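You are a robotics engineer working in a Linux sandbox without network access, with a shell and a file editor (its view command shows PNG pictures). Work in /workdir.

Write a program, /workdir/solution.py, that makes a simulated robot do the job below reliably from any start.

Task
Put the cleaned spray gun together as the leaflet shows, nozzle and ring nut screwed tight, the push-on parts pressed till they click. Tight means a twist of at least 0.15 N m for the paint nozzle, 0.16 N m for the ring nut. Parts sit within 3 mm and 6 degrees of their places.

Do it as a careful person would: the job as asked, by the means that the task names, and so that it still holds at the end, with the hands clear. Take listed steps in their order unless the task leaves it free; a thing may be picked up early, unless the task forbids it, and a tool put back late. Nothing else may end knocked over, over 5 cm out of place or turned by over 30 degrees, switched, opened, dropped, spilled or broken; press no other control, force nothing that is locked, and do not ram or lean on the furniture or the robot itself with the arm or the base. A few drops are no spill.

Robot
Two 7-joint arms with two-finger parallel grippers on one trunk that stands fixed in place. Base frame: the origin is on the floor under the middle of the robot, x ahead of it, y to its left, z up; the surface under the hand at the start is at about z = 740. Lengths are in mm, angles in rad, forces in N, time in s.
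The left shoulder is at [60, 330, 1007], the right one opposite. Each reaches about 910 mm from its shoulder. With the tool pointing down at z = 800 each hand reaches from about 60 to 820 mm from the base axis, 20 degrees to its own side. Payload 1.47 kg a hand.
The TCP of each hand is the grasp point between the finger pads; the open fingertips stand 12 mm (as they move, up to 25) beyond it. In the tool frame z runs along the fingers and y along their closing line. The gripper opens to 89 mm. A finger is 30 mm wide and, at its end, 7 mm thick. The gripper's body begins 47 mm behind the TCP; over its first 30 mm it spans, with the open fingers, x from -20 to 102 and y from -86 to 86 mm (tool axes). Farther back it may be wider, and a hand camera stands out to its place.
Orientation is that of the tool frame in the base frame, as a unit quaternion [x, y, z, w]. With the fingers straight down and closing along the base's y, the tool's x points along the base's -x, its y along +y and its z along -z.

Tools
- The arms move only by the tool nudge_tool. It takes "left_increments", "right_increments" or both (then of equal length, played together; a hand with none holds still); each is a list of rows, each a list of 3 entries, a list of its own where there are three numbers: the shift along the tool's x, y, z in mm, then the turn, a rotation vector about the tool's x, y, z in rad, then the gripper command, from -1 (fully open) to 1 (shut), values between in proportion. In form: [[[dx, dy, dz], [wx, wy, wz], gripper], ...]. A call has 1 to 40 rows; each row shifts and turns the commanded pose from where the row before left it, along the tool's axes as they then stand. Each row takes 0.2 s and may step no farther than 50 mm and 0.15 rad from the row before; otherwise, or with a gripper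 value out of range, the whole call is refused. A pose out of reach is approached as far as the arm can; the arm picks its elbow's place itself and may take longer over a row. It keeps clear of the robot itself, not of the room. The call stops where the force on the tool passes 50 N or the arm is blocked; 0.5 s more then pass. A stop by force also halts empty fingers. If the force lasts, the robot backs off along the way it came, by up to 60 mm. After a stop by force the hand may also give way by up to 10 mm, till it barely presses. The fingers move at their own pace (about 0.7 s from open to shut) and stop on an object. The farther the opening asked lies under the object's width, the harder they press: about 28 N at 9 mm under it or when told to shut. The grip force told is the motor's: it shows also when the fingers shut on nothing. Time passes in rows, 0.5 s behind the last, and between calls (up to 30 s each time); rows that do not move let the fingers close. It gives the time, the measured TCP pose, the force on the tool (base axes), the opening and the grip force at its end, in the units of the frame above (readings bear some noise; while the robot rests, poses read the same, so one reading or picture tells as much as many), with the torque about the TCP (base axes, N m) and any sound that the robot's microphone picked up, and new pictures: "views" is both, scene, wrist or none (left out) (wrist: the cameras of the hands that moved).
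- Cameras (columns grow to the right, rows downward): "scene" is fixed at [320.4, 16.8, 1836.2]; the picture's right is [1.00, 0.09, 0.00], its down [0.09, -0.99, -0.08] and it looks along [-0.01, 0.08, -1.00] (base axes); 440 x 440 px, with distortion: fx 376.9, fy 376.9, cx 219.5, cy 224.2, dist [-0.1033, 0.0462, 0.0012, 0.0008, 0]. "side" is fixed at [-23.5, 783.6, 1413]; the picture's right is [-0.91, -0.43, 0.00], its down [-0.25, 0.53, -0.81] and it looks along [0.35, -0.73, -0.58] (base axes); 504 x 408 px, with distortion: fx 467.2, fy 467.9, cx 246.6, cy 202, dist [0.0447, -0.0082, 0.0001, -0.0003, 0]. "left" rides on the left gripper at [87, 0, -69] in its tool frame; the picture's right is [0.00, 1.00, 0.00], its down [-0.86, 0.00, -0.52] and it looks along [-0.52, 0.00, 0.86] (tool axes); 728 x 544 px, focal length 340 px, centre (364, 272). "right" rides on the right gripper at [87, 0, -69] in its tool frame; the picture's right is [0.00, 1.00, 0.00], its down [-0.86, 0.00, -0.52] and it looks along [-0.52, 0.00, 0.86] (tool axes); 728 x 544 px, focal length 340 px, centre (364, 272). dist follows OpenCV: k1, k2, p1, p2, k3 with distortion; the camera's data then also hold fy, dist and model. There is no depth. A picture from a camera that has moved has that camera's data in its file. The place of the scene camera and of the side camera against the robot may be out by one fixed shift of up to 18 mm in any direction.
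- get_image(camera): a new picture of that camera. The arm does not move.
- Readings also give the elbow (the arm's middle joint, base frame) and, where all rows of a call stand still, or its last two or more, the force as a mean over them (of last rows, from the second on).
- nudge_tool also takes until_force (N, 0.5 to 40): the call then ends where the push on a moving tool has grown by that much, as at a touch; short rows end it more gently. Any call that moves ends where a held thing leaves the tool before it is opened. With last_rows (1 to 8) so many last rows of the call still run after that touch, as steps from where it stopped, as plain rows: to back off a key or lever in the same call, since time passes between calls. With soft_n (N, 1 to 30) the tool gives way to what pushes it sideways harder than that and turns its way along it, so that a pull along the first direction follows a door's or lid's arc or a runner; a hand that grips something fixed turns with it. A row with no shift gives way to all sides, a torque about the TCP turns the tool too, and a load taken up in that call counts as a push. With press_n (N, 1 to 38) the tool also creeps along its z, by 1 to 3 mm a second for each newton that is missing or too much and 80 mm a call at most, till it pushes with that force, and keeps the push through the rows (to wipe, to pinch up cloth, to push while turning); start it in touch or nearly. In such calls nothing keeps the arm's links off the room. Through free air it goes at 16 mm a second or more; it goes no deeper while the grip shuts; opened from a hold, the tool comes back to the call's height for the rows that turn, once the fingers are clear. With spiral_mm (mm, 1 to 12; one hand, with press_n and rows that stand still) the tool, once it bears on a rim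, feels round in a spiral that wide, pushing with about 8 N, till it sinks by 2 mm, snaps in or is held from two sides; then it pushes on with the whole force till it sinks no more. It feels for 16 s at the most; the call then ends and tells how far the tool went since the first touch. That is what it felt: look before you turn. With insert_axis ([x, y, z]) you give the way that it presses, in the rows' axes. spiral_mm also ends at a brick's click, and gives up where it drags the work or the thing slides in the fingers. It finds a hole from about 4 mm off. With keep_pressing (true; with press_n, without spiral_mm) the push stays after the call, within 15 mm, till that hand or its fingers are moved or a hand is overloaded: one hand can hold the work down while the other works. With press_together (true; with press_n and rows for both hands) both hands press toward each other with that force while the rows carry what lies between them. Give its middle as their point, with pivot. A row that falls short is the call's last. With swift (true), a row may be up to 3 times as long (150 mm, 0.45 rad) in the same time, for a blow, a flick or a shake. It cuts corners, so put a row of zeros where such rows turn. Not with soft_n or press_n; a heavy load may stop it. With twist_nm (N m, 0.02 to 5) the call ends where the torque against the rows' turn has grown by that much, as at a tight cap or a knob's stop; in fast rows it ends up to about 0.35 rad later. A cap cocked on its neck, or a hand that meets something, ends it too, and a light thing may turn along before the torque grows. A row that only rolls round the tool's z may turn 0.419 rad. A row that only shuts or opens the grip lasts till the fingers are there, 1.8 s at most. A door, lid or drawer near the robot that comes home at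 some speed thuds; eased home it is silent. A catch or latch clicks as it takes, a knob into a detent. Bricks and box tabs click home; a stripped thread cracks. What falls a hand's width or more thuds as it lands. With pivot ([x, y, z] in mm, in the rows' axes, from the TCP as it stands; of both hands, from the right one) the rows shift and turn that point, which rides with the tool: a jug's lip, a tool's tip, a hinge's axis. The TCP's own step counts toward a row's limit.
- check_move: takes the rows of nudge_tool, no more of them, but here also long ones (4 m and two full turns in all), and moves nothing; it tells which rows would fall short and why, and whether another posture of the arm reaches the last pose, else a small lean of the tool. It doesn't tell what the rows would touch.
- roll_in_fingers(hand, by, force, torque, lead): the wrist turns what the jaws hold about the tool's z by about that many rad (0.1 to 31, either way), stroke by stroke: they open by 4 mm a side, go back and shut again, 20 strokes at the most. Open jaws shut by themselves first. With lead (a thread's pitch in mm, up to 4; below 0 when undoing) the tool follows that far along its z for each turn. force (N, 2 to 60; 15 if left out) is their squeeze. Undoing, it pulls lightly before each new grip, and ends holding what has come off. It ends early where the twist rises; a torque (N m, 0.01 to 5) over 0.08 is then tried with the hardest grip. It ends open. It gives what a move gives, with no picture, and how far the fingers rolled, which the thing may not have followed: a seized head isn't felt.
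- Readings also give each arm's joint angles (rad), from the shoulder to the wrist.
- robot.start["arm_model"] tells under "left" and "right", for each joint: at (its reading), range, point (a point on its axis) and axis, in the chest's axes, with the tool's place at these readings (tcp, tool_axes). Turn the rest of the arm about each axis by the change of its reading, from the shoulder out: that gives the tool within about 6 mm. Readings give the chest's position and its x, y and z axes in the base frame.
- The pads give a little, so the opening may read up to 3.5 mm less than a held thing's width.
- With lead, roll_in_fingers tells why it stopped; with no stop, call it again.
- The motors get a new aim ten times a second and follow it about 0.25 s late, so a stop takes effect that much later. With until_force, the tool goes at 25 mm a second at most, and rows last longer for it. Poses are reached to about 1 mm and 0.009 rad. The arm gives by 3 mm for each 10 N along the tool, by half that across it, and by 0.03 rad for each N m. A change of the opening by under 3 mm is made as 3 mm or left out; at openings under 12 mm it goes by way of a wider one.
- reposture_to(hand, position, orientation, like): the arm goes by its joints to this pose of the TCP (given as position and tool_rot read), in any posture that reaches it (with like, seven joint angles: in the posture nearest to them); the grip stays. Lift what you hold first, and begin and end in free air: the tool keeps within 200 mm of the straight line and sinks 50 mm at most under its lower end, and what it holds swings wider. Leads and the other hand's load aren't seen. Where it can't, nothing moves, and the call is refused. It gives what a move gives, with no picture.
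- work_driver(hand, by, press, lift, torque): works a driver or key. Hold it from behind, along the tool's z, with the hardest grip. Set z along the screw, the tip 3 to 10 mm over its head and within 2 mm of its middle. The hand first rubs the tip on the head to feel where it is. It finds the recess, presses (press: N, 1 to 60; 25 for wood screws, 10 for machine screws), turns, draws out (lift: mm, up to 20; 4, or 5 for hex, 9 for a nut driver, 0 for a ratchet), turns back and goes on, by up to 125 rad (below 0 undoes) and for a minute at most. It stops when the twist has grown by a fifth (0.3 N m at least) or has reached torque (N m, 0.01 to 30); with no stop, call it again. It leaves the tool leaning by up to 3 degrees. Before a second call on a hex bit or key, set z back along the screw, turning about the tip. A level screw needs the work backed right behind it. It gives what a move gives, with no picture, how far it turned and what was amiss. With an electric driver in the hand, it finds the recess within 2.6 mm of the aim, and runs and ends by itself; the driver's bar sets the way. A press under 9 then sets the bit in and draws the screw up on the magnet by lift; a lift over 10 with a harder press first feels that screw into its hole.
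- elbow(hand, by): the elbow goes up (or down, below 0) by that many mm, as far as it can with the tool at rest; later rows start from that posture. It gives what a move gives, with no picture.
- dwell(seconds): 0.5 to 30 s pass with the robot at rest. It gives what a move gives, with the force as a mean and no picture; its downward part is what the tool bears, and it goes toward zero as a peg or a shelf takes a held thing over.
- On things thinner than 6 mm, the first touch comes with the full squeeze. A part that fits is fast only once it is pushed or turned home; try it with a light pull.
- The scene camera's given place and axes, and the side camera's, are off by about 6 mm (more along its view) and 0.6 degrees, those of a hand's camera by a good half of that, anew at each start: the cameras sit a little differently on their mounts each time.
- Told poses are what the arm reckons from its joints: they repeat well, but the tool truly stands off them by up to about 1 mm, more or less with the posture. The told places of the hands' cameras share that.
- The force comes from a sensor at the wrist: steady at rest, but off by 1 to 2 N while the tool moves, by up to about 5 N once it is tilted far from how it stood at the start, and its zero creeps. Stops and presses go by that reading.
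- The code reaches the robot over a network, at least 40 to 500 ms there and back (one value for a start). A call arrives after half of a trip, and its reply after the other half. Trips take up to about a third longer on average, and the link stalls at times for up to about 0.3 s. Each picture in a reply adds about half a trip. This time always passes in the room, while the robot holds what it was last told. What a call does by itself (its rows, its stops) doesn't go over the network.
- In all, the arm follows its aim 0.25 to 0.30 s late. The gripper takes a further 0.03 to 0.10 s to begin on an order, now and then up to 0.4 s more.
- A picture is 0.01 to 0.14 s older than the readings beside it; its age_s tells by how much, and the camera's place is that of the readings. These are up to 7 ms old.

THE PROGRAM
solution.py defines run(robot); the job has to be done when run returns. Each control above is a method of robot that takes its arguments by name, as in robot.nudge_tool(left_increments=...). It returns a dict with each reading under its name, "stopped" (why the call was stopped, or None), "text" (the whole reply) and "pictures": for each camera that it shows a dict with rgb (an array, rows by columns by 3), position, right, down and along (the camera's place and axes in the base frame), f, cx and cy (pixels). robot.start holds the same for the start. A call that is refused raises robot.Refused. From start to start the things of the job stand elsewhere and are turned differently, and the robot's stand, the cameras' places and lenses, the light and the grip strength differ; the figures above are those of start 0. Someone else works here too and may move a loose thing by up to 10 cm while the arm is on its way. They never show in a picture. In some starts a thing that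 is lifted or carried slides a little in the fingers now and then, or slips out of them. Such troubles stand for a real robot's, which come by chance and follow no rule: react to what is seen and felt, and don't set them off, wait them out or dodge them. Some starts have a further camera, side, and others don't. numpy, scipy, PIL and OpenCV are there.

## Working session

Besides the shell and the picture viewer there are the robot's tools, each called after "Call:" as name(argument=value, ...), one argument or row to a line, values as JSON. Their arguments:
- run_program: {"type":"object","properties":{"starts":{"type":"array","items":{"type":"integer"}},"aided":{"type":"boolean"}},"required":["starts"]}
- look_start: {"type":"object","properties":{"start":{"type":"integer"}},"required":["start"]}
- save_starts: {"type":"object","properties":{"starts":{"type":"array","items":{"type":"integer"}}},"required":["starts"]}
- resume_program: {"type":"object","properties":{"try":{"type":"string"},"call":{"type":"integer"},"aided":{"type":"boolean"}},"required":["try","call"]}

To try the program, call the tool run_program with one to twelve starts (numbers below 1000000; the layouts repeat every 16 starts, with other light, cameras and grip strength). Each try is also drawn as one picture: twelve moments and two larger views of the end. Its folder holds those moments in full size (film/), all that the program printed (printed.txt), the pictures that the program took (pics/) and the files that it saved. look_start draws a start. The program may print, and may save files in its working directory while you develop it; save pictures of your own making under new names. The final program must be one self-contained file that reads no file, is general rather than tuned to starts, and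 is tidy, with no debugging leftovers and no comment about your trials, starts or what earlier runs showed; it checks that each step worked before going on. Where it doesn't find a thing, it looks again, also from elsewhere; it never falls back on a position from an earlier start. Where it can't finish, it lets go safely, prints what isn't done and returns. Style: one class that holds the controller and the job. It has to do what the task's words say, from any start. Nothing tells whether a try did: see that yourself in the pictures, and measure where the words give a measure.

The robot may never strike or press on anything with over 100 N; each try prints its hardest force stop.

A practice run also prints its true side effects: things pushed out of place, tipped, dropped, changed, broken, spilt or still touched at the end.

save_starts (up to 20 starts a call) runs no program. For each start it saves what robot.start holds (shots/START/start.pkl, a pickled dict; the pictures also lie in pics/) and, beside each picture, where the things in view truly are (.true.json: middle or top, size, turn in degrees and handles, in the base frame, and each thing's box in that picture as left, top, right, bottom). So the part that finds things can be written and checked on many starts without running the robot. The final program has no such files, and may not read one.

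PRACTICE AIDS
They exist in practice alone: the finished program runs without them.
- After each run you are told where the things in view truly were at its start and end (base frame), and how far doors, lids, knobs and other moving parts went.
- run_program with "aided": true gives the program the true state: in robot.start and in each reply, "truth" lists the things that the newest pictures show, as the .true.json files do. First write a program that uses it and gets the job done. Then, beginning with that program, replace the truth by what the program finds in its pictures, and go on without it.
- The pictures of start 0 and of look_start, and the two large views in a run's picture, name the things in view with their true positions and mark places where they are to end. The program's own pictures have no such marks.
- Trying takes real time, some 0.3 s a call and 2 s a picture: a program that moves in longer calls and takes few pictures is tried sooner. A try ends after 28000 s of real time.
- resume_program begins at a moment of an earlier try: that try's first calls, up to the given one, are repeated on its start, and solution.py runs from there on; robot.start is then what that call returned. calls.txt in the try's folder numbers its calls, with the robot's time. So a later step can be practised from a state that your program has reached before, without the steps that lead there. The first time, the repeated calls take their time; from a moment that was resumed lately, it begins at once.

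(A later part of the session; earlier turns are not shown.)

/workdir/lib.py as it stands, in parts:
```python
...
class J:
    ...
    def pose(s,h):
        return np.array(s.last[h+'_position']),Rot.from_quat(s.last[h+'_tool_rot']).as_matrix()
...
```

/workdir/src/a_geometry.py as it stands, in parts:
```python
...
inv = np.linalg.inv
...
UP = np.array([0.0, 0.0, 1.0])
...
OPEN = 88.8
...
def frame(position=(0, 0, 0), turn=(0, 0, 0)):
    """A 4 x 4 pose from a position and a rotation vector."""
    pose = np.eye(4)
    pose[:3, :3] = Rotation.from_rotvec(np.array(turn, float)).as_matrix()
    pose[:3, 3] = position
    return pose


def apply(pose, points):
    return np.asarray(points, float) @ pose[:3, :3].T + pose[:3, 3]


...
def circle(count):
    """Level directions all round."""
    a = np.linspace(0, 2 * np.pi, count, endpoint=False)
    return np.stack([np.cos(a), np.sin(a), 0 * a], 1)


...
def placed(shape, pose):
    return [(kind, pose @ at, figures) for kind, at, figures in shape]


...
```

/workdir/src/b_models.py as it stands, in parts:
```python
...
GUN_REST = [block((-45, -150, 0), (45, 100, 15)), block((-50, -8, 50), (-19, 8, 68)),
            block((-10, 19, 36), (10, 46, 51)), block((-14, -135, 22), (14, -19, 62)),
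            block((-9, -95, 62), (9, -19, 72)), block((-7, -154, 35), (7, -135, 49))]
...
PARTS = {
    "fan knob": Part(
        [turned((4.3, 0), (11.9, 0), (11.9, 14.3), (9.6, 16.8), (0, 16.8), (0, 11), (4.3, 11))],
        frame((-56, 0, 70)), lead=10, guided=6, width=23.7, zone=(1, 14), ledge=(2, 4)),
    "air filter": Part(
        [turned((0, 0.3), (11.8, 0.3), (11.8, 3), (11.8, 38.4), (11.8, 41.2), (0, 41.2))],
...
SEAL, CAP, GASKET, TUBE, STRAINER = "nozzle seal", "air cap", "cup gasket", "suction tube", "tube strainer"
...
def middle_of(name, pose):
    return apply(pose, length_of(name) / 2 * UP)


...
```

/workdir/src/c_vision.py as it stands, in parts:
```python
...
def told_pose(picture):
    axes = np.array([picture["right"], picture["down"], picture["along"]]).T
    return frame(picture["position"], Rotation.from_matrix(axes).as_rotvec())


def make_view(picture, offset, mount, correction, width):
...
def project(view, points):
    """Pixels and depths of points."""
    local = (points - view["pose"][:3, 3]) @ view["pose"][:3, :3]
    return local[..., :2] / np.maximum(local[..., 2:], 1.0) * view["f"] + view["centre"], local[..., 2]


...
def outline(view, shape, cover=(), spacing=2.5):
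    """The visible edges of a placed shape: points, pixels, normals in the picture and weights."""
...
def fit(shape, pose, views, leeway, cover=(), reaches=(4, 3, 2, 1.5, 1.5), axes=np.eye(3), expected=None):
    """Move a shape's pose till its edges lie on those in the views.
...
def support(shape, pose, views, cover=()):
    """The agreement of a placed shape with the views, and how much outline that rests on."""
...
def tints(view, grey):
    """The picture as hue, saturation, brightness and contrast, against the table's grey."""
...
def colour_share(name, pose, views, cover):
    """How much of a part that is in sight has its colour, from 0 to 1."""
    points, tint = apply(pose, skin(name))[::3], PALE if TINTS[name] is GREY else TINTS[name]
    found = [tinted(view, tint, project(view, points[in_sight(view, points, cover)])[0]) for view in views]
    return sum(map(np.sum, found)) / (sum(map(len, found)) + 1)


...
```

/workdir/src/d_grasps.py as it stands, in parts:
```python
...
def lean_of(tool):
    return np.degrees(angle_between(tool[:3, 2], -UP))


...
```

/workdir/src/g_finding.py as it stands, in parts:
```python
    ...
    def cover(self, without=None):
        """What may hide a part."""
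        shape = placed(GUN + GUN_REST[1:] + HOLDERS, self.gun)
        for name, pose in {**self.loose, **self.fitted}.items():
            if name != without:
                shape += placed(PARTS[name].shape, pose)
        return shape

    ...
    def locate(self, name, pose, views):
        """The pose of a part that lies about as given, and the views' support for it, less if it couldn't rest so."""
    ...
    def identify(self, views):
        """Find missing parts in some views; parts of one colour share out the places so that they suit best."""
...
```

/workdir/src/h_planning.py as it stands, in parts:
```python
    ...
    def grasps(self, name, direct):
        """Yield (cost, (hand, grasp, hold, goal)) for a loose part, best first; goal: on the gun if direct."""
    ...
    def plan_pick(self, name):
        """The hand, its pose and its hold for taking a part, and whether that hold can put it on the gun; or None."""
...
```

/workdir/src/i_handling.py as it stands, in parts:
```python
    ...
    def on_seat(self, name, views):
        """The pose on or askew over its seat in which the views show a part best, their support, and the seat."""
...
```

View /workdir/tmp/o.png

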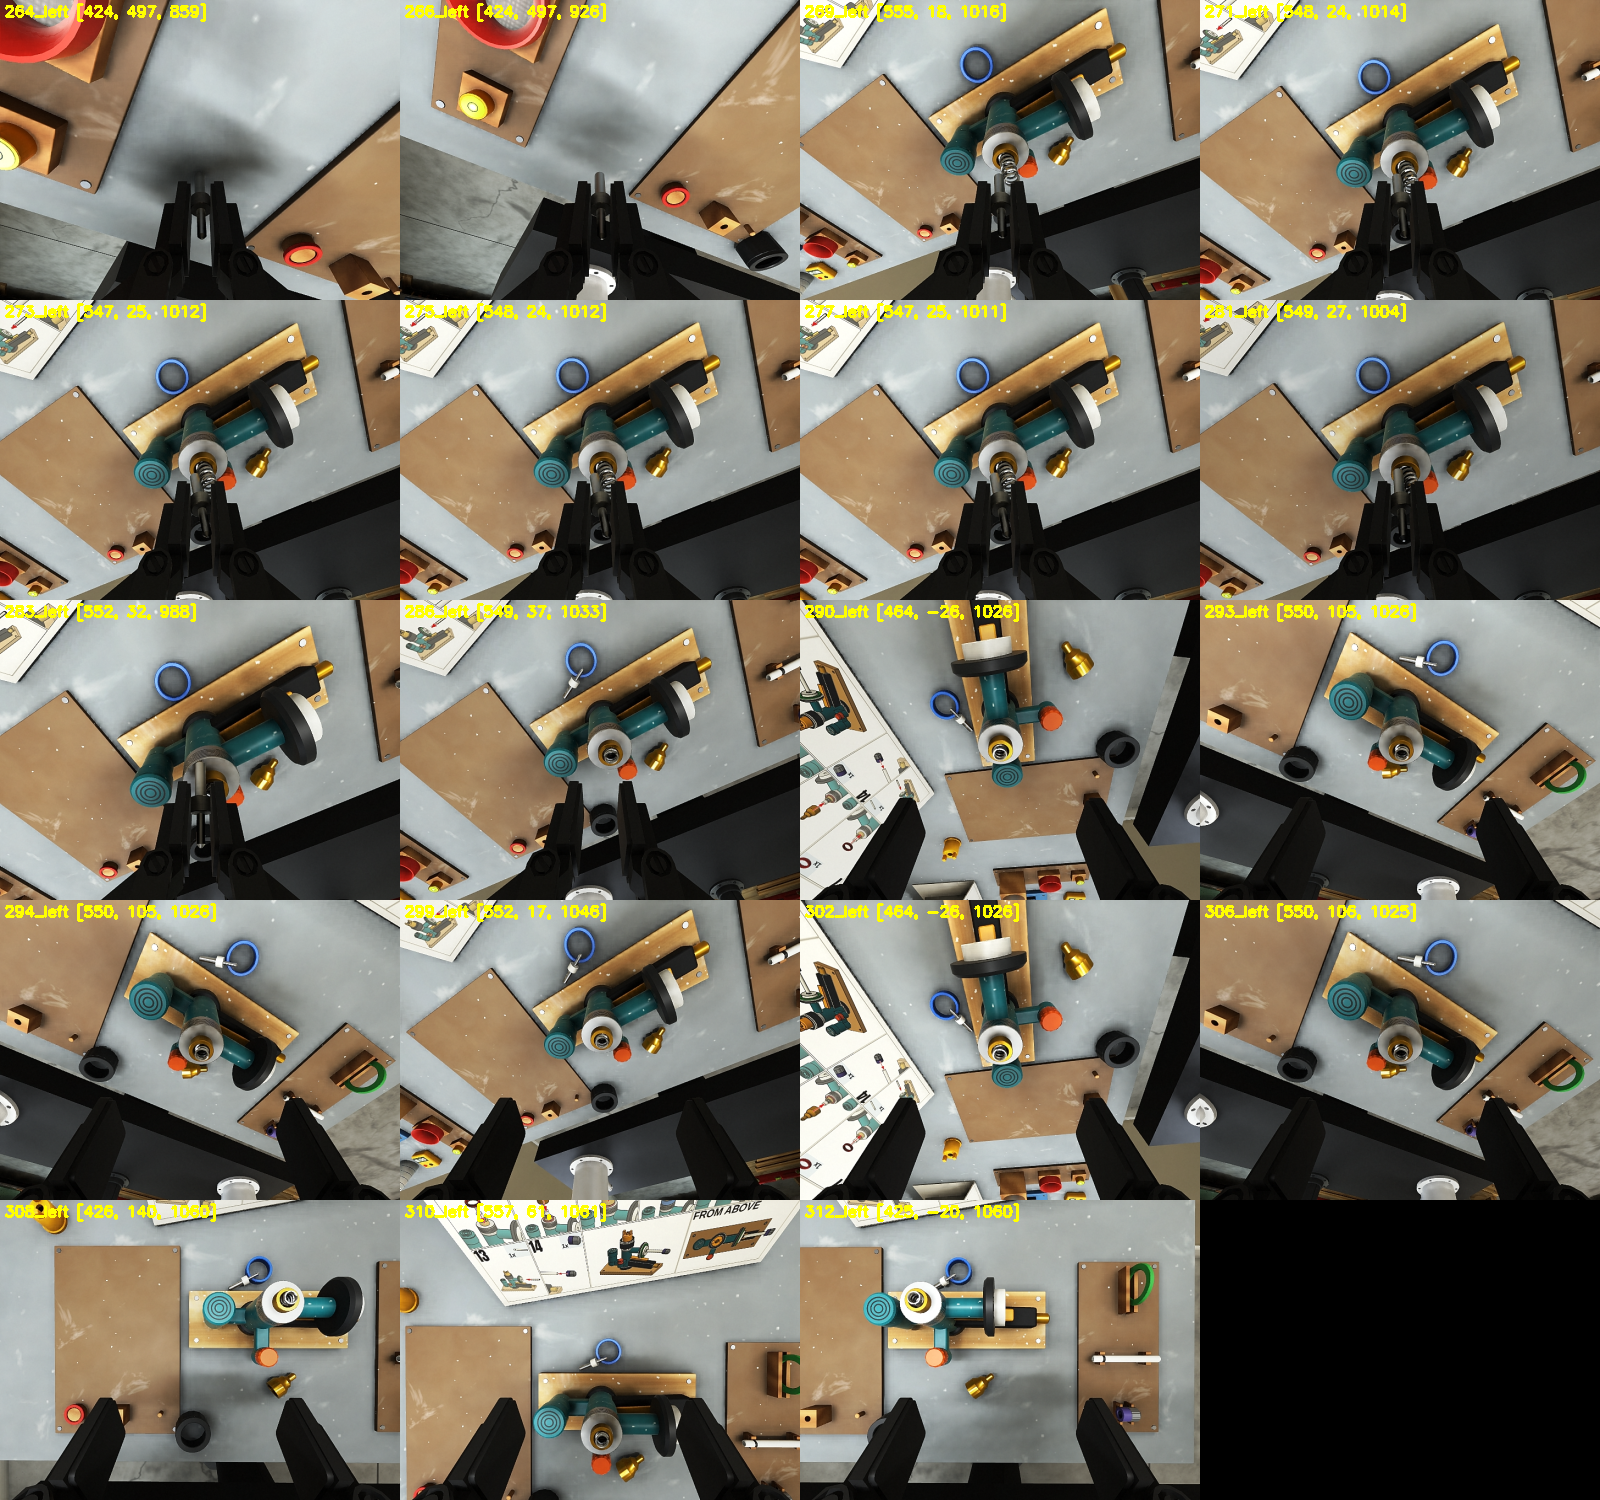

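View /workdir/tmp/o2.png

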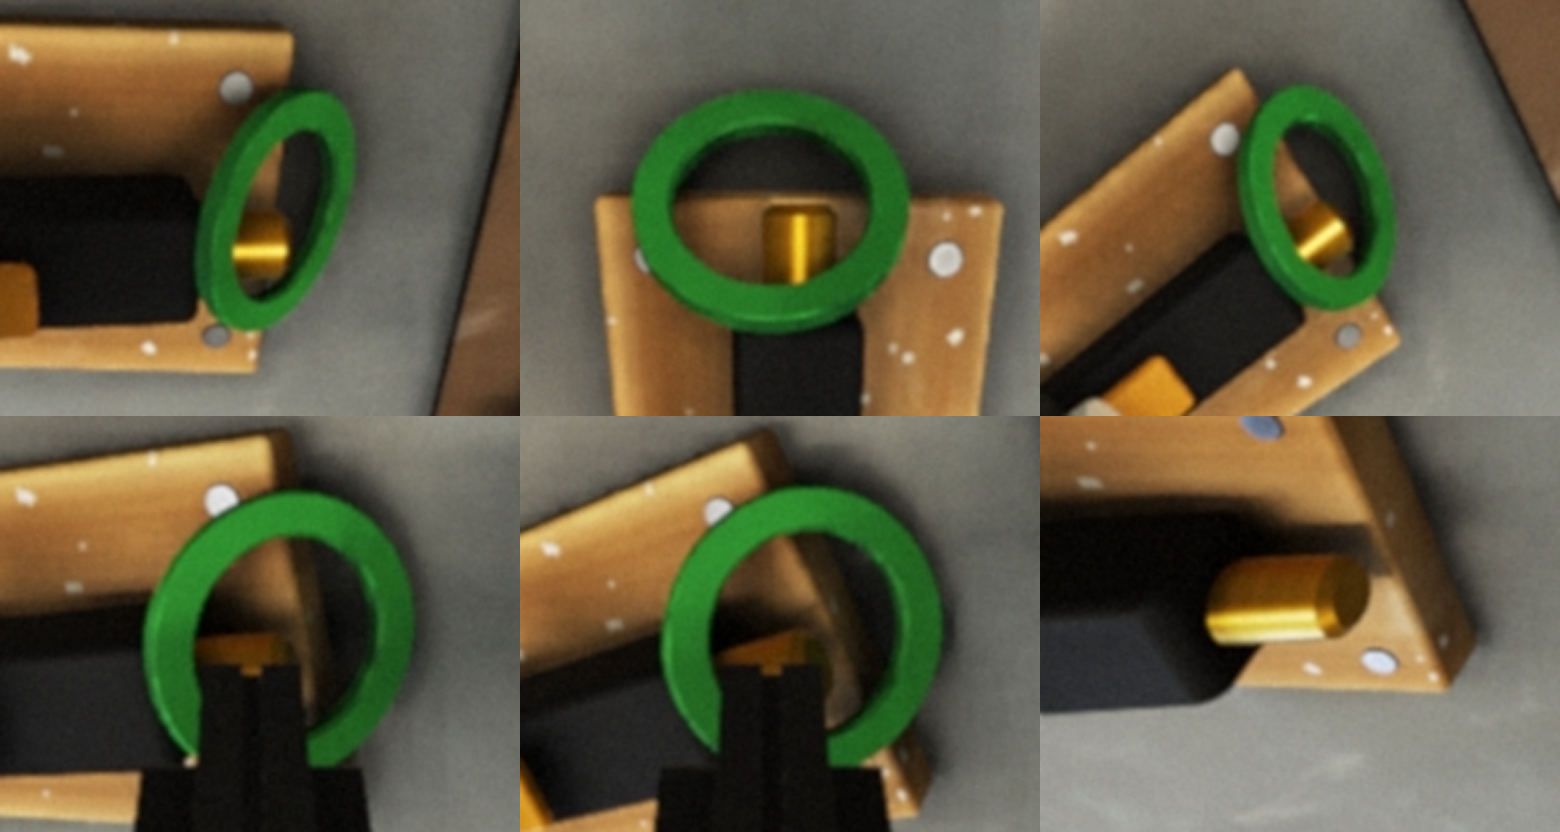

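```bash
cd /workdir && cat > tmp/rp.py <<'E'
# offline replay of a run's own pictures, with the calibration of a dev run on the same start
import sys,pickle,time,glob,json
exec(compile(''.join(open(f).read() for f in sorted(glob.glob('/workdir/src/[a-y]_*.py'))),'src','exec'))
np.set_printoptions(suppress=True,precision=2,linewidth=170)
class Fake:
    start=pickle.load(open('/workdir/shots/0/start.pkl','rb'))
class Off(Assembler):
    def take_over(s,h): s.hand=h
    def reachable(s,h,w): return True
def load(ck):
    j=Off(Fake()); j.__dict__.update(pickle.load(open(ck,'rb'))); return j
def pic(j,run,n,width=OPEN):
    f=glob.glob(f'/workdir/runs/{run}/pics/{n:03d}_*.png')[0]; h=f.split('_')[-1][:-4]
    p=json.load(open(f[:-4]+'.json')); p['rgb']=cv2.imread(f)[:,:,::-1]
    v=make_view(p,j.offset[h],j.camera[h],j.correction[h],width); v['tints']=tints(v,j.grey[h]); return v
def draw(views,shapes,centre,size=70,zoom=4,out='/workdir/tmp/o.png',cover=()):
    ims=[]
    for v in views:
        c=np.int32(project(v,np.array(centre))[0]); o=np.clip(c-size,0,np.array([728,544])-2*size)
        im=cv2.resize(np.uint8(v['rgb'][o[1]:o[1]+2*size,o[0]:o[0]+2*size,::-1]),None,fx=zoom,fy=zoom,interpolation=cv2.INTER_CUBIC)
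        for s,col in zip(shapes,[(255,0,255),(0,255,255),(0,0,255),(255,255,0)]):
            for p in outline(v,s,cover,1.5)[1]: cv2.circle(im,tuple(np.int32((p-o+0.5)*zoom)),1,col,-1)
        ims.append(im)
    while len(ims)%3 and len(ims)>3: ims.append(0*ims[0])
    cv2.imwrite(out,np.vstack([np.hstack(ims[i:i+3]) for i in range(0,len(ims),3)]))
def show(j,name,pose,tag=''): print(tag,name,middle_of(name,pose)-j.gun[:3,3],pose[:3,2])
E
cat > tmp/t80.py <<'E'
exec(open('/workdir/tmp/rp.py').read())
j=load('/workdir/runs/076_start105/my/ck_stem.ck'); R='075_start105'; name='valve stem'
for n in (248,251): pass
import re
vs=[pic(j,R,n,w) for n,w in((244,22),) if glob.glob(f'/workdir/runs/{R}/pics/244_*')]
print(sorted(f.split('/')[-1] for f in glob.glob(f'/workdir/runs/{R}/pics/2[3-5]*.png')))
vs=[pic(j,R,n,12) for n in (269,271,277,281,283)]+[pic(j,R,286,22)]
draw(vs,[placed(PARTS['valve spring'].shape,j.gun@PARTS['valve spring'].seat)],apply(j.gun,(0,0,150)),size=70,zoom=4)
E
cd tmp && python3 t80.py
```

```text
['230_left.png', '233_left.png', '235_left.png', '239_left.png', '241_left.png', '244_left.png', '248_left.png', '251_left.png', '254_left.png', '257_left.png', '259_left.png']
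```

View /workdir/tmp/o.png

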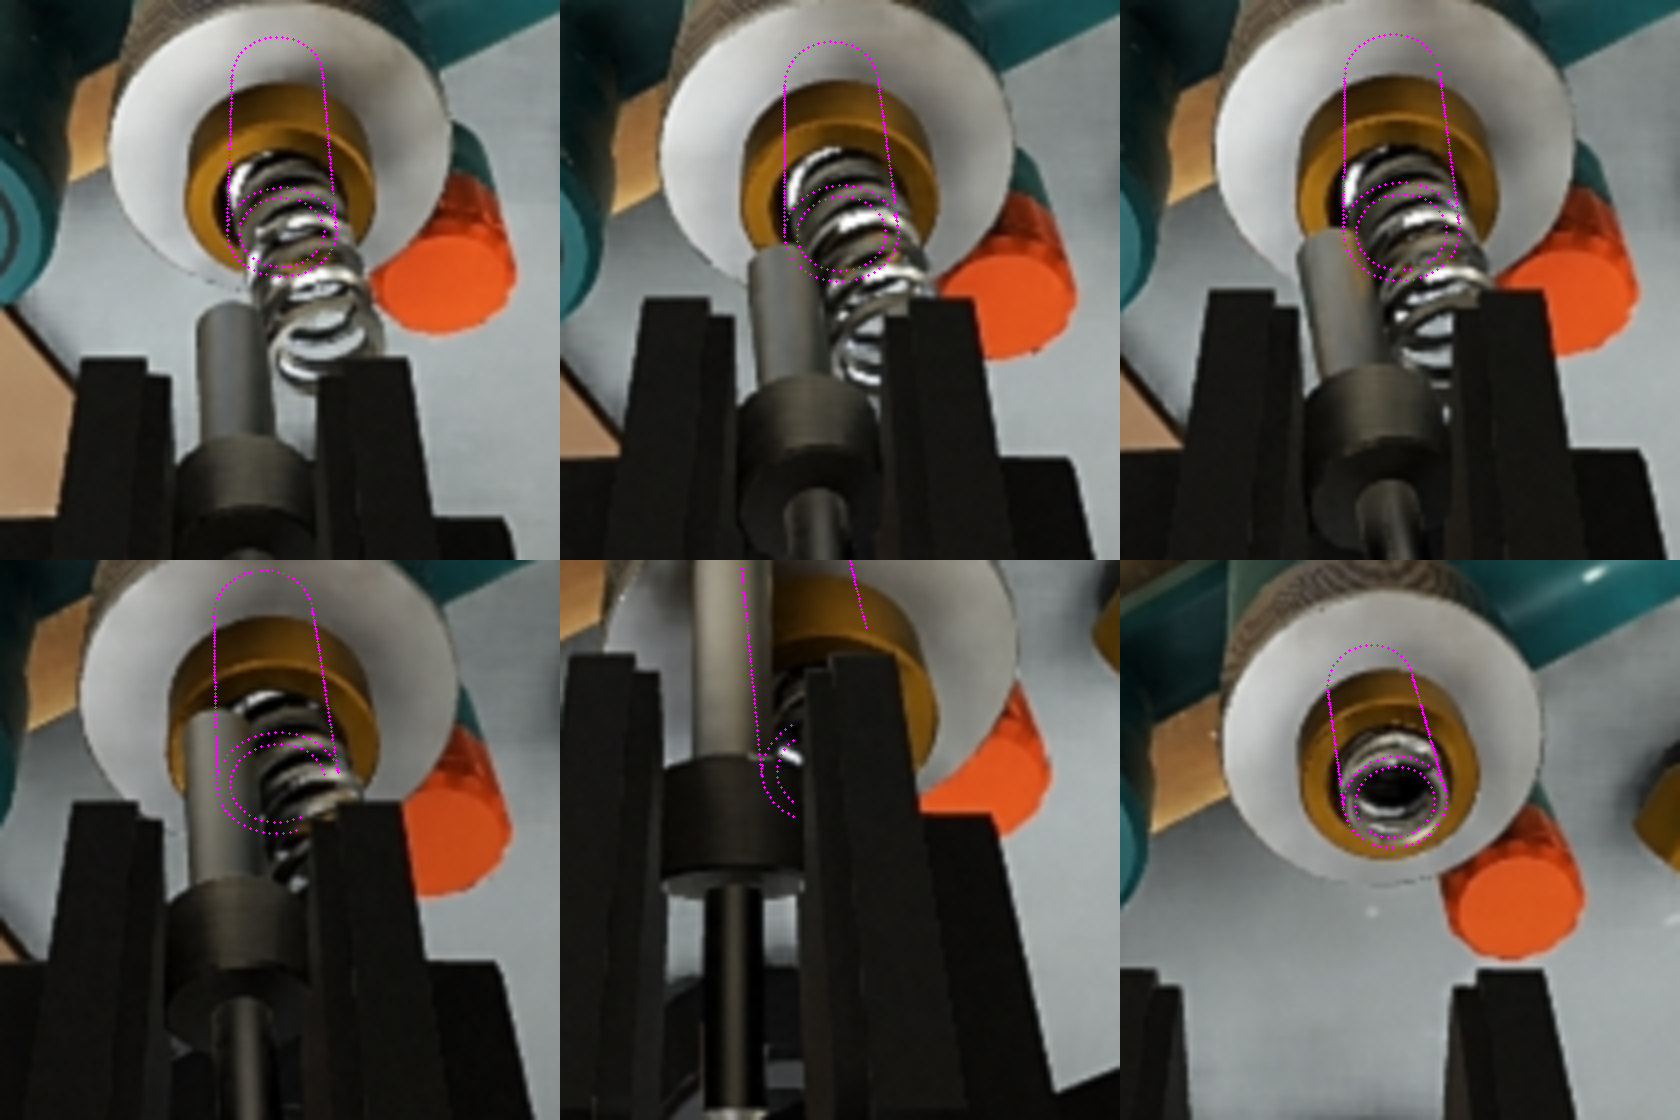

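```bash
cd /workdir && python3 - <<'E'
import glob,re,collections,numpy as np
D=collections.defaultdict(list)
for f in sorted(glob.glob('runs/0[5-7]*/log.txt')):
    part=None
    for l in open(f):
        if l.startswith('====='): part=' '.join(l.split()[1:3])
        m=re.match(r'\s+inserted to (\S+) of (\S+)',l)
        if m: D[part].append((float(m[1]),f.split('/')[1]))
for p,v in D.items():
    a=np.array([x for x,_ in v]); print(p,len(a),np.percentile(a,[0,10,50,90]).round(1),sorted(a)[-10:])
print([x for x in D['valve spring'] if x[0]>8]); print([x for x in D['valve stem'] if x[0]>4]);print([x for x in D['air filter'] if x[0]>8])
E
cat > tmp/t81.py <<'E'
exec(open('/workdir/tmp/rp.py').read())
j=load('/workdir/runs/076_start105/my/ck_spring.ck'); R='075_start105'; name='valve spring'; j.loose.pop(name)
vs=[pic(j,R,n,w) for n,w in ((235,12),(239,12),(241,12),(244,22),(248,OPEN),(251,OPEN))]
for k in (1,3):
    pose,score,seat=j.on_seat(name,vs[3:3+k]); print(score,(inv(seat)@pose)[:3,2:].T)
draw(vs,[placed(PARTS[name].shape,pose)],apply(j.gun,(0,0,145)),size=70,zoom=4)
E
cd tmp; python3 t81.py; grep -n -A14 "^2[34][0-9] " ../runs/075_start105/calls.txt | sed -n 1,25p | cut -d' ' -f2- | tr '\n' ';'
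```

```text
cup gasket 40 [6.6 6.7 7.5 8.3] [np.float64(7.8), np.float64(7.8), np.float64(7.9), np.float64(8.1), np.float64(8.2), np.float64(8.3), np.float64(8.3), np.float64(8.5), np.float64(8.5), np.float64(8.6)]
None 3 [7.  7.  7.  7.1] [np.float64(7.0), np.float64(7.0), np.float64(7.1)]
suction tube 37 [-5.   1.   1.3  2.2] [np.float64(1.7), np.float64(1.8), np.float64(1.8), np.float64(1.9), np.float64(2.0), np.float64(2.2), np.float64(2.3), np.float64(3.0), np.float64(4.0), np.float64(7.1)]
tube strainer 29 [-1.1 -0.2  1.3  1.8] [np.float64(1.7), np.float64(1.7), np.float64(1.7), np.float64(1.8), np.float64(1.8), np.float64(1.8), np.float64(1.8), np.float64(1.9), np.float64(2.1), np.float64(2.4)]
fan knob 39 [-1.4 -0.2  1.3  1.7] [np.float64(1.6), np.float64(1.6), np.float64(1.6), np.float64(1.7), np.float64(1.7), np.float64(1.7), np.float64(1.8), np.float64(2.0), np.float64(3.5), np.float64(3.7)]
air filter 38 [2.6 4.9 6.  7.5] [np.float64(6.6), np.float64(6.6), np.float64(6.9), np.float64(7.1), np.float64(7.3), np.float64(7.3), np.float64(8.0), np.float64(8.0), np.float64(10.9), np.float64(12.0)]
filter cover 42 [-0.7  0.9  1.4 15.5] [np.float64(1.6), np.float64(1.7), np.float64(2.1), np.float64(2.5), np.float64(15.4), np.float64(15.5), np.float64(15.5), np.float64(16.7), np.float64(17.2), np.float64(17.3)]
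valve spring 37 [ 3.6  4.9  5.5 12.3] [np.float64(6.6), np.float64(6.9), np.float64(6.9), np.float64(7.0), np.float64(7.2), np.float64(9.1), np.float64(17.1), np.float64(18.6), np.float64(26.2), np.float64(28.6)]
valve stem 31 [-1.2 -0.5 -0.2  0.4] [np.float64(0.2), np.float64(0.3), np.float64(0.3), np.float64(0.4), np.float64(0.4), np.float64(0.4), np.float64(0.4), np.float64(0.6), np.float64(0.6), np.float64(1.6)]
nozzle seal 36 [1.3 1.8 3.1 5.2] [np.float64(4.0), np.float64(4.3), np.float64(4.4), np.float64(4.5), np.float64(4.7), np.float64(5.1), np.float64(5.3), np.float64(5.3), np.float64(5.3), np.float64(5.4)]
paint nozzle 30 [2.9 3.2 4.3 5.6] [np.float64(5.0), np.float64(5.1), np.float64(5.2), np.float64(5.3), np.float64(5.4), np.float64(5.6), np.float64(5.6), np.float64(5.6), np.float64(5.7), np.float64(9.4)]
air baffle 28 [-1.  -0.1  1.6  3.7] [np.float64(2.1), np.float64(2.2), np.float64(2.3), np.float64(2.6), np.float64(2.8), np.float64(3.5), np.float64(3.6), np.float64(3.9), np.float64(3.9), np.float64(4.0)]
air cap 28 [-1.  -0.5  0.2  0.5] [np.float64(0.3), np.float64(0.3), np.float64(0.3), np.float64(0.4), np.float64(0.5), np.float64(0.5), np.float64(0.5), np.float64(0.6), np.float64(0.7), np.float64(8.3)]
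ring nut 23 [5.9 6.2 6.5 6.9] [np.float64(6.6), np.float64(6.6), np.float64(6.7), np.float64(6.7), np.float64(6.8), np.float64(6.8), np.float64(6.8), np.float64(6.9), np.float64(6.9), np.float64(7.3)]
[(28.6, '072_start84'), (18.6, '072_start84'), (17.1, '072_start84'), (26.2, '073_start85'), (9.1, '073_start85')]
[]
[(12.0, '065_start69'), (10.9, '065_start73')]
0.40713704455928396 [[ 0.01  0.01  1.  ]
 [-0.18  0.09 -0.02]]
0.3120751079206538 [[ 0.01  0.01  1.  ]
 [-0.71  0.37 -0.79]]
370.4 s nudge_tool;370.5 s get_image;372.7 s nudge_tool;372.9 s get_image;373.3 s check_move;377.0 s nudge_tool;377.1 s get_image;378.4 s nudge_tool;378.6 s get_image;380.6 s nudge_tool;380.7 s get_image;382.8 s nudge_tool;382.9 s get_image;384.9 s nudge_tool;385.0 s get_image;387.0 s nudge_tool;390.2 s nudge_tool;390.3 s get_image;402.4 s nudge_tool;402.5 s get_image;404.7 s nudge_tool;406.0 s nudge_tool;406.2 s get_image;410.1 s nudge_tool;411.6 s nudge_tool;
```

View /workdir/tmp/o.png

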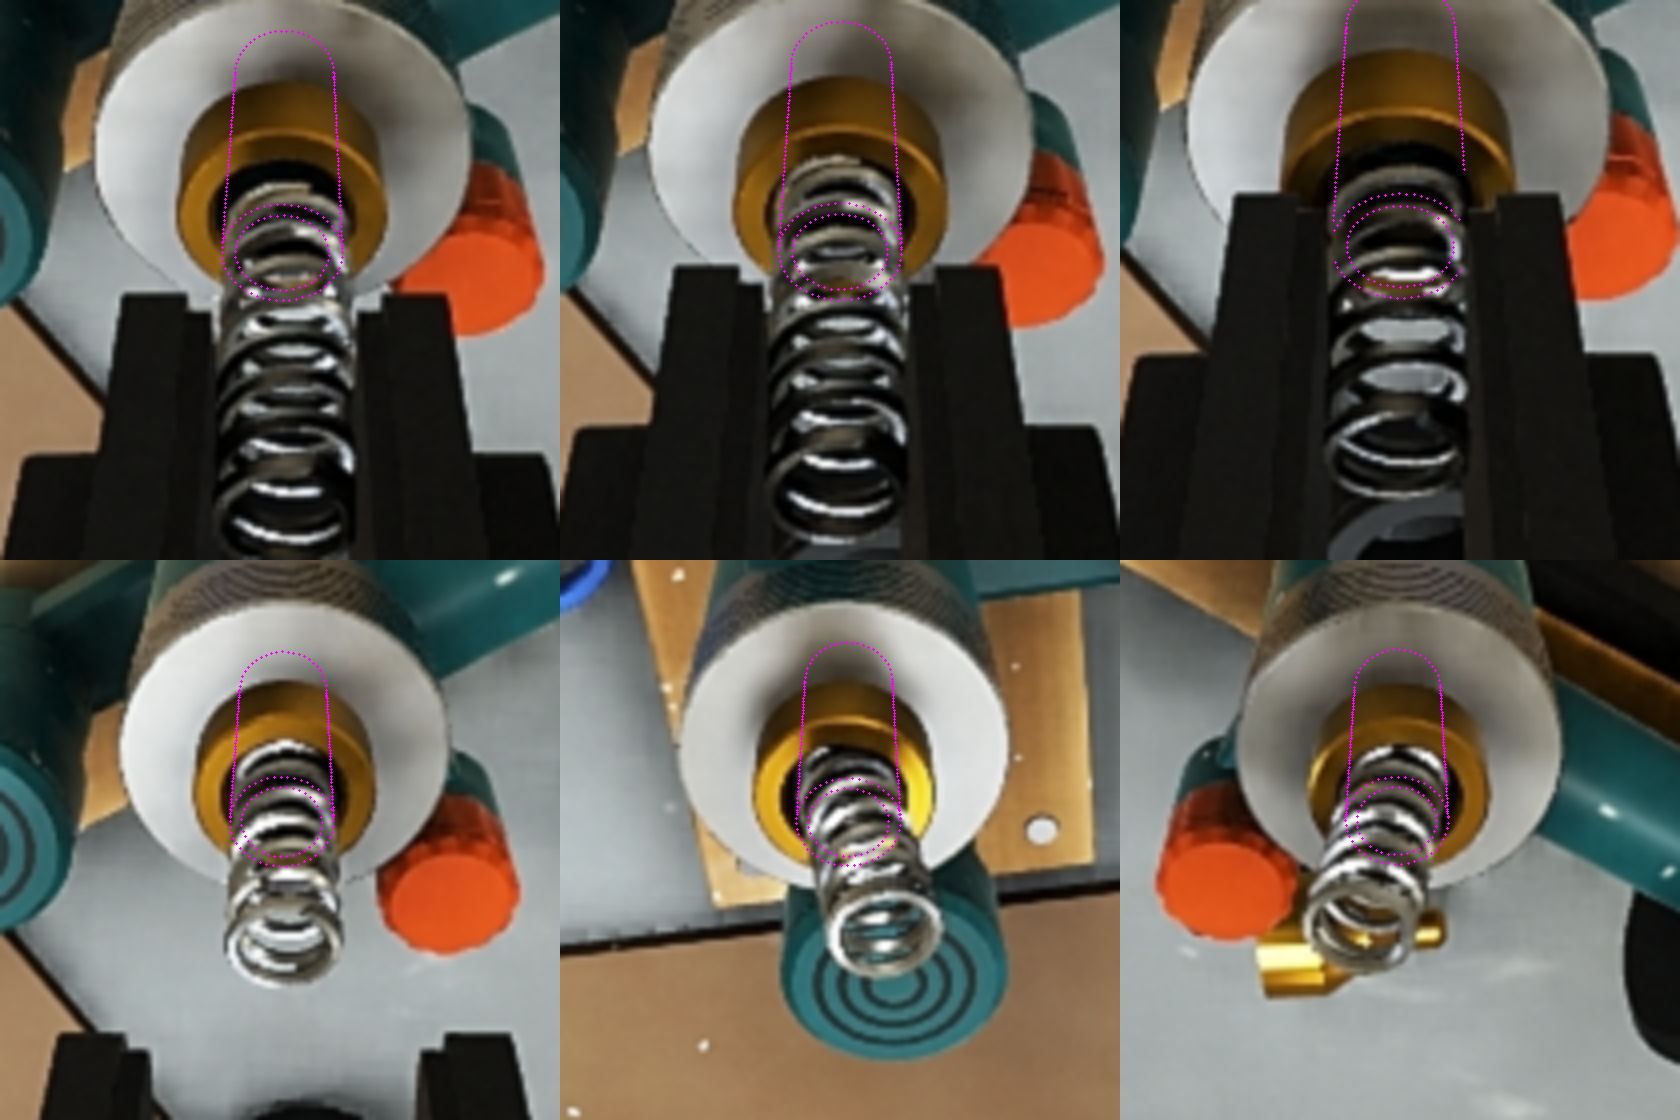

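```bash
cd /workdir && cat > tmp/t82.py <<'E'
exec(open('/workdir/tmp/rp.py').read())
j=load('/workdir/runs/076_start105/my/ck_spring.ck'); R='075_start105'; name='valve spring'; j.loose.pop(name)
vs=[pic(j,R,n,w) for n,w in ((244,22),(248,OPEN),(251,OPEN))]
seat=j.gun@PARTS[name].seat; cover=j.cover(name); sh=PARTS[name].shape
print([pic(j,R,n)['tool'][:3,3]-j.gun[:3,3] for n in (235,239,241)])
for V in (vs[:1],vs):
  for h in range(0,30,3):
    for tl in (0.04,0.1):
        p=fit(sh,seat@frame(h*UP),V,(1.5,1.5,3,tl,tl,0.1),cover,axes=seat[:3,:3]); m=inv(seat)@p
        print(len(V),h,tl,m[:3,3],m[:3,2],np.round(support(sh,p,V,cover),2),round(colour_share(name,p,V,cover),2))
print('--- 104')
j=load('/workdir/runs/076_start104/my/ck_gasket.ck'); R='075_start104'; name=GASKET; j.loose.pop(name); j.strayed[name]=j.gun@PARTS[name].seat
j.misses=[];j.failed=[]
V=[pic(j,R,n) for n in (631,633,635)]; j.identify(V); p=j.loose[name]; show(j,name,p,'id')
for n,w in ((638,OPEN),(641,0),(650,0),(653,0)):
    V2=[pic(j,R,638),pic(j,R,n,w)]
    q,s=j.locate(name,p,V2); show(j,name,q,'loc %.2f'%s)
    q=fit(PARTS[name].shape,fit(PARTS[name].shape,p,V2,(4,4,4,.2,.2,.2),j.cover(name),(6,4,3)),V2,(4,4,4,.2,.2,.2),j.cover(name)); show(j,name,q,'free %.2f'%support(PARTS[name].shape,q,V2,j.cover(name))[0])
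j.loose[name]=q; print(j.plan_pick(name))
for d in (True,False): print([(round(c,1),round(lean_of(o[1]))) for c,o in islice(j.grasps(name,d),3)])
draw([V[0],V2[0],pic(j,R,641,0),pic(j,R,618,0),pic(j,R,623),pic(j,R,626)],[placed(PARTS[name].shape,q),placed(PARTS[name].shape,p),placed(GUN_REST,j.gun)],middle_of(name,q),size=70)
E
cd tmp; python3 t82.py
```

```text
[array([ -0.32,   0.19, 187.74]), array([  0.55,   0.39, 184.31]), array([ -2.71,   2.31, 170.47])]
1 0 0.04 [-0.27  0.05  0.18] [0.01 0.01 1.  ] [ 0.39 46.79] 0.45
1 0 0.1 [-0.93 -0.27  0.55] [0.03 0.02 1.  ] [ 0.38 46.66] 0.46
1 3 0.04 [0.05 0.33 2.76] [ 0.   -0.01  1.  ] [ 0.35 49.28] 0.48
1 3 0.1 [-0.21  0.79  2.93] [ 0.01 -0.02  1.  ] [ 0.36 48.62] 0.48
1 6 0.04 [0.   0.19 5.33] [-0.  0.  1.] [ 0.32 51.76] 0.53
1 6 0.1 [-1.01  0.35  7.09] [ 0.05 -0.01  1.  ] [ 0.31 52.45] 0.51
1 9 0.04 [0.13 0.41 9.05] [ 0.   -0.02  1.  ] [ 0.31 54.45] 0.54
1 9 0.1 [-0.51  0.91  9.58] [ 0.03 -0.03  1.  ] [ 0.32 54.81] 0.53
1 12 0.04 [-0.05  0.45 11.68] [-0.01 -0.01  1.  ] [ 0.3  57.95] 0.57
1 12 0.1 [-0.51  0.62 12.06] [ 0.02 -0.02  1.  ] [ 0.29 57.62] 0.55
1 15 0.04 [-0.16  0.27 14.62] [ 0. -0.  1.] [ 0.33 60.8 ] 0.58
1 15 0.1 [ 1.31 -0.72 12.88] [-0.06  0.04  1.  ] [ 0.35 59.73] 0.59
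1 18 0.04 [-0.29  0.37 18.39] [-0. -0.  1.] [ 0.35 66.05] 0.61
1 18 0.1 [ 1.91 -0.82 15.96] [-0.09  0.05  0.99] [ 0.38 62.68] 0.6
1 21 0.04 [-0.05  0.2  19.85] [-0.  0.  1.] [ 0.36 67.64] 0.62
1 21 0.1 [ 0.51 -0.06 19.34] [-0.04  0.02  1.  ] [ 0.35 67.66] 0.61
1 24 0.04 [ 0.08  0.07 23.31] [-0.01  0.01  1.  ] [ 0.44 71.6 ] 0.69
1 24 0.1 [ 1.41 -0.52 21.67] [-0.07  0.03  1.  ] [ 0.45 69.  ] 0.66
1 27 0.04 [-0.46  0.44 26.33] [ 0.01 -0.01  1.  ] [ 0.34 87.91] 0.71
1 27 0.1 [-0.43  0.44 26.45] [ 0.01 -0.01  1.  ] [ 0.34 87.85] 0.71
3 0 0.04 [-0.73  0.24 -0.84] [0.01 0.01 1.  ] [  0.31 137.07] 0.49
3 0 0.1 [-1.26  0.09 -0.79] [0.02 0.01 1.  ] [  0.31 136.91] 0.49
3 3 0.04 [-0.94  0.71  2.31] [ 0.02 -0.01  1.  ] [  0.25 145.66] 0.49
3 3 0.1 [-1.35  1.37  2.49] [ 0.03 -0.03  1.  ] [  0.24 145.15] 0.48
3 6 0.04 [-0.9   0.66  5.98] [ 0.02 -0.01  1.  ] [  0.18 156.75] 0.52
3 6 0.1 [-1.73  1.32  6.27] [ 0.05 -0.03  1.  ] [  0.15 155.97] 0.52
3 9 0.04 [-0.98  1.01  8.01] [ 0.02 -0.02  1.  ] [  0.17 162.78] 0.53
3 9 0.1 [-1.23  1.39  8.21] [ 0.03 -0.03  1.  ] [  0.15 163.25] 0.53
3 12 0.04 [-1.03  0.77 11.42] [ 0.03 -0.02  1.  ] [  0.09 173.08] 0.55
3 12 0.1 [-1.28  1.03 11.62] [ 0.04 -0.03  1.  ] [  0.07 172.94] 0.55
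3 15 0.04 [-0.84  0.59 15.28] [ 0.03 -0.02  1.  ] [  0.11 183.62] 0.56
3 15 0.1 [-0.98  0.78 15.35] [ 0.03 -0.02  1.  ] [  0.1  184.19] 0.57
3 18 0.04 [-0.73  0.43 17.54] [ 0.02 -0.    1.  ] [  0.17 192.18] 0.58
3 18 0.1 [-0.84  0.49 17.62] [ 0.02 -0.    1.  ] [  0.16 193.83] 0.58
3 21 0.04 [-0.74  0.46 19.91] [ 0.02 -0.    1.  ] [  0.19 204.29] 0.59
3 21 0.1 [-0.84  0.54 19.88] [ 0.02 -0.01  1.  ] [  0.18 203.37] 0.59
3 24 0.04 [-0.68  0.46 24.27] [ 0.02 -0.01  1.  ] [  0.17 221.16] 0.61
3 24 0.1 [-0.72  0.48 24.28] [ 0.02 -0.01  1.  ] [  0.18 222.92] 0.61
3 27 0.04 [-0.39  0.54 27.13] [ 0.02 -0.02  1.  ] [  0.15 257.04] 0.62
3 27 0.1 [-0.46  0.59 27.17] [ 0.02 -0.02  1.  ] [  0.15 256.81] 0.62
--- 104
   candidate cup gasket 0.00 [  0.18 -74.3  100.  ] [ 0. -1.  0.]
   candidate cup gasket 0.00 [  48.67 -276.98   35.  ] [ 0. -1.  0.]
   candidate cup gasket 0.46 [   6.58 -141.92   16.9 ] [-0. -0.  1.]
id cup gasket [   6.58 -141.92   16.9 ] [-0. -0.  1.]
loc 0.30 cup gasket [   6.08 -142.65   16.9 ] [0. 0. 1.]
free 0.33 cup gasket [   5.88 -143.8    20.37] [-0.03  0.39  0.92]
loc 0.22 cup gasket [   6.2  -143.08   16.9 ] [ 0. -0.  1.]
free 0.33 cup gasket [   5.92 -144.78   16.93] [ 0.03 -0.36  0.93]
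loc 0.29 cup gasket [   5.55 -143.89   16.9 ] [ 0. -0.  1.]
free 0.47 cup gasket [   5.11 -143.67   15.1 ] [ 0.25 -0.27  0.93]
loc 0.22 cup gasket [   6.18 -142.72   16.9 ] [-0. -0.  1.]
free 0.25 cup gasket [   5.74 -143.92   16.54] [0.03 0.16 0.99]
None
[]
[]
```

View /workdir/tmp/o.png

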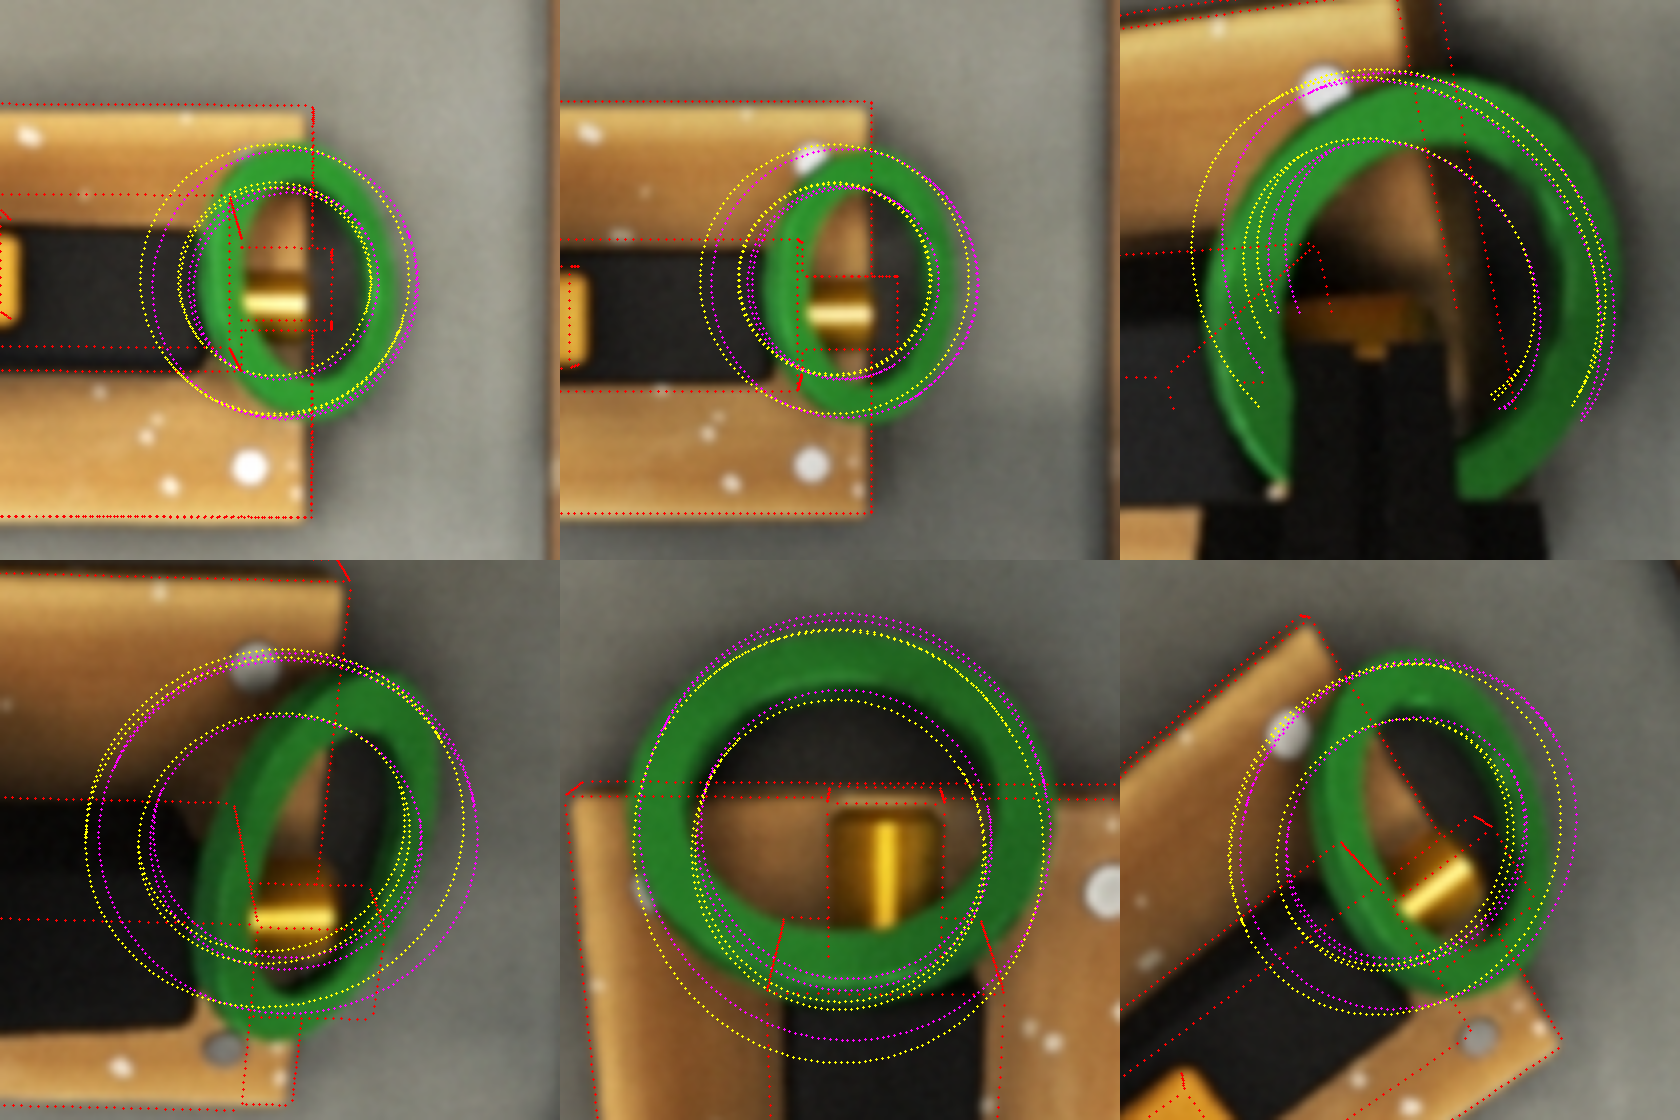

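```bash
cd /workdir && cat >> tmp/rp.py <<'E'
def dev(run,n):
    f=glob.glob(f'/workdir/runs/{run}/my/{n:03d}*.pkl')[0]; d=pickle.load(open(f,'rb')); p=d['pic']; p['rgb']=cv2.imread(f[:-4]+'.png')[:,:,::-1]
    v=make_view(p,d['offset'],d['camera'],d['correction'],d['width']); v['tints']=tints(v,d['grey']); v['d']=d; return v
E
cat > tmp/t83.py <<'E'
exec(open('/workdir/tmp/rp.py').read())
R='076_start104'; j=load(f'/workdir/runs/{R}/my/ck_gasket.ck')
c=[]
for f in sorted(glob.glob(f'/workdir/runs/{R}/my/*.pkl'))[20:]:
    d=pickle.load(open(f,'rb')); p=d['pic']; e=np.array(p['position'])-apply(j.gun,(0,-120,35)); L=told_pose(p)
    q=-e@L[:3,:3]
    if q[2]>0 and abs(q[0]/q[2])<0.9 and abs(q[1]/q[2])<0.7: c.append((round(np.degrees(np.arctan2(abs(e[0]),e[2]))),f.split('/')[-1],e.round()))
c.sort(key=lambda x:-x[0]); print(*c[:12],sep='\n')
V=[dev(R,int(x[1][:3])) for x in c[:12:2]]
draw(V,[placed(GUN_REST,j.gun)],apply(j.gun,(0,-100,40)),size=140,zoom=2)
E
cd tmp; python3 t83.py
```

```text
(80, '064_close_on_spring.pkl', array([-141.,  234.,   25.]))
(78, '208_close_on_strainer.pkl', array([-145., -265.,   32.]))
(72, '063_approach_spring.pkl', array([-150.,  241.,   48.]))
(70, '207_approach_strainer.pkl', array([-146., -277.,   54.]))
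(65, '065_pick_spring.pkl', array([-161.,  254.,   75.]))
(65, '155_approach_baffle.pkl', array([186.,  56.,  85.]))
(64, '062_approach_spring.pkl', array([-161.,  255.,   78.]))
(60, '206_approach_strainer.pkl', array([-143., -295.,   83.]))
(58, '209_pick_strainer.pkl', array([-144., -293.,   92.]))
(57, '154_approach_baffle.pkl', array([186.,  54., 120.]))
(55, '157_pick_baffle.pkl', array([186.,  56., 128.]))
(53, '133_close_on_nozzle.pkl', array([ -78., -106.,   58.]))
```

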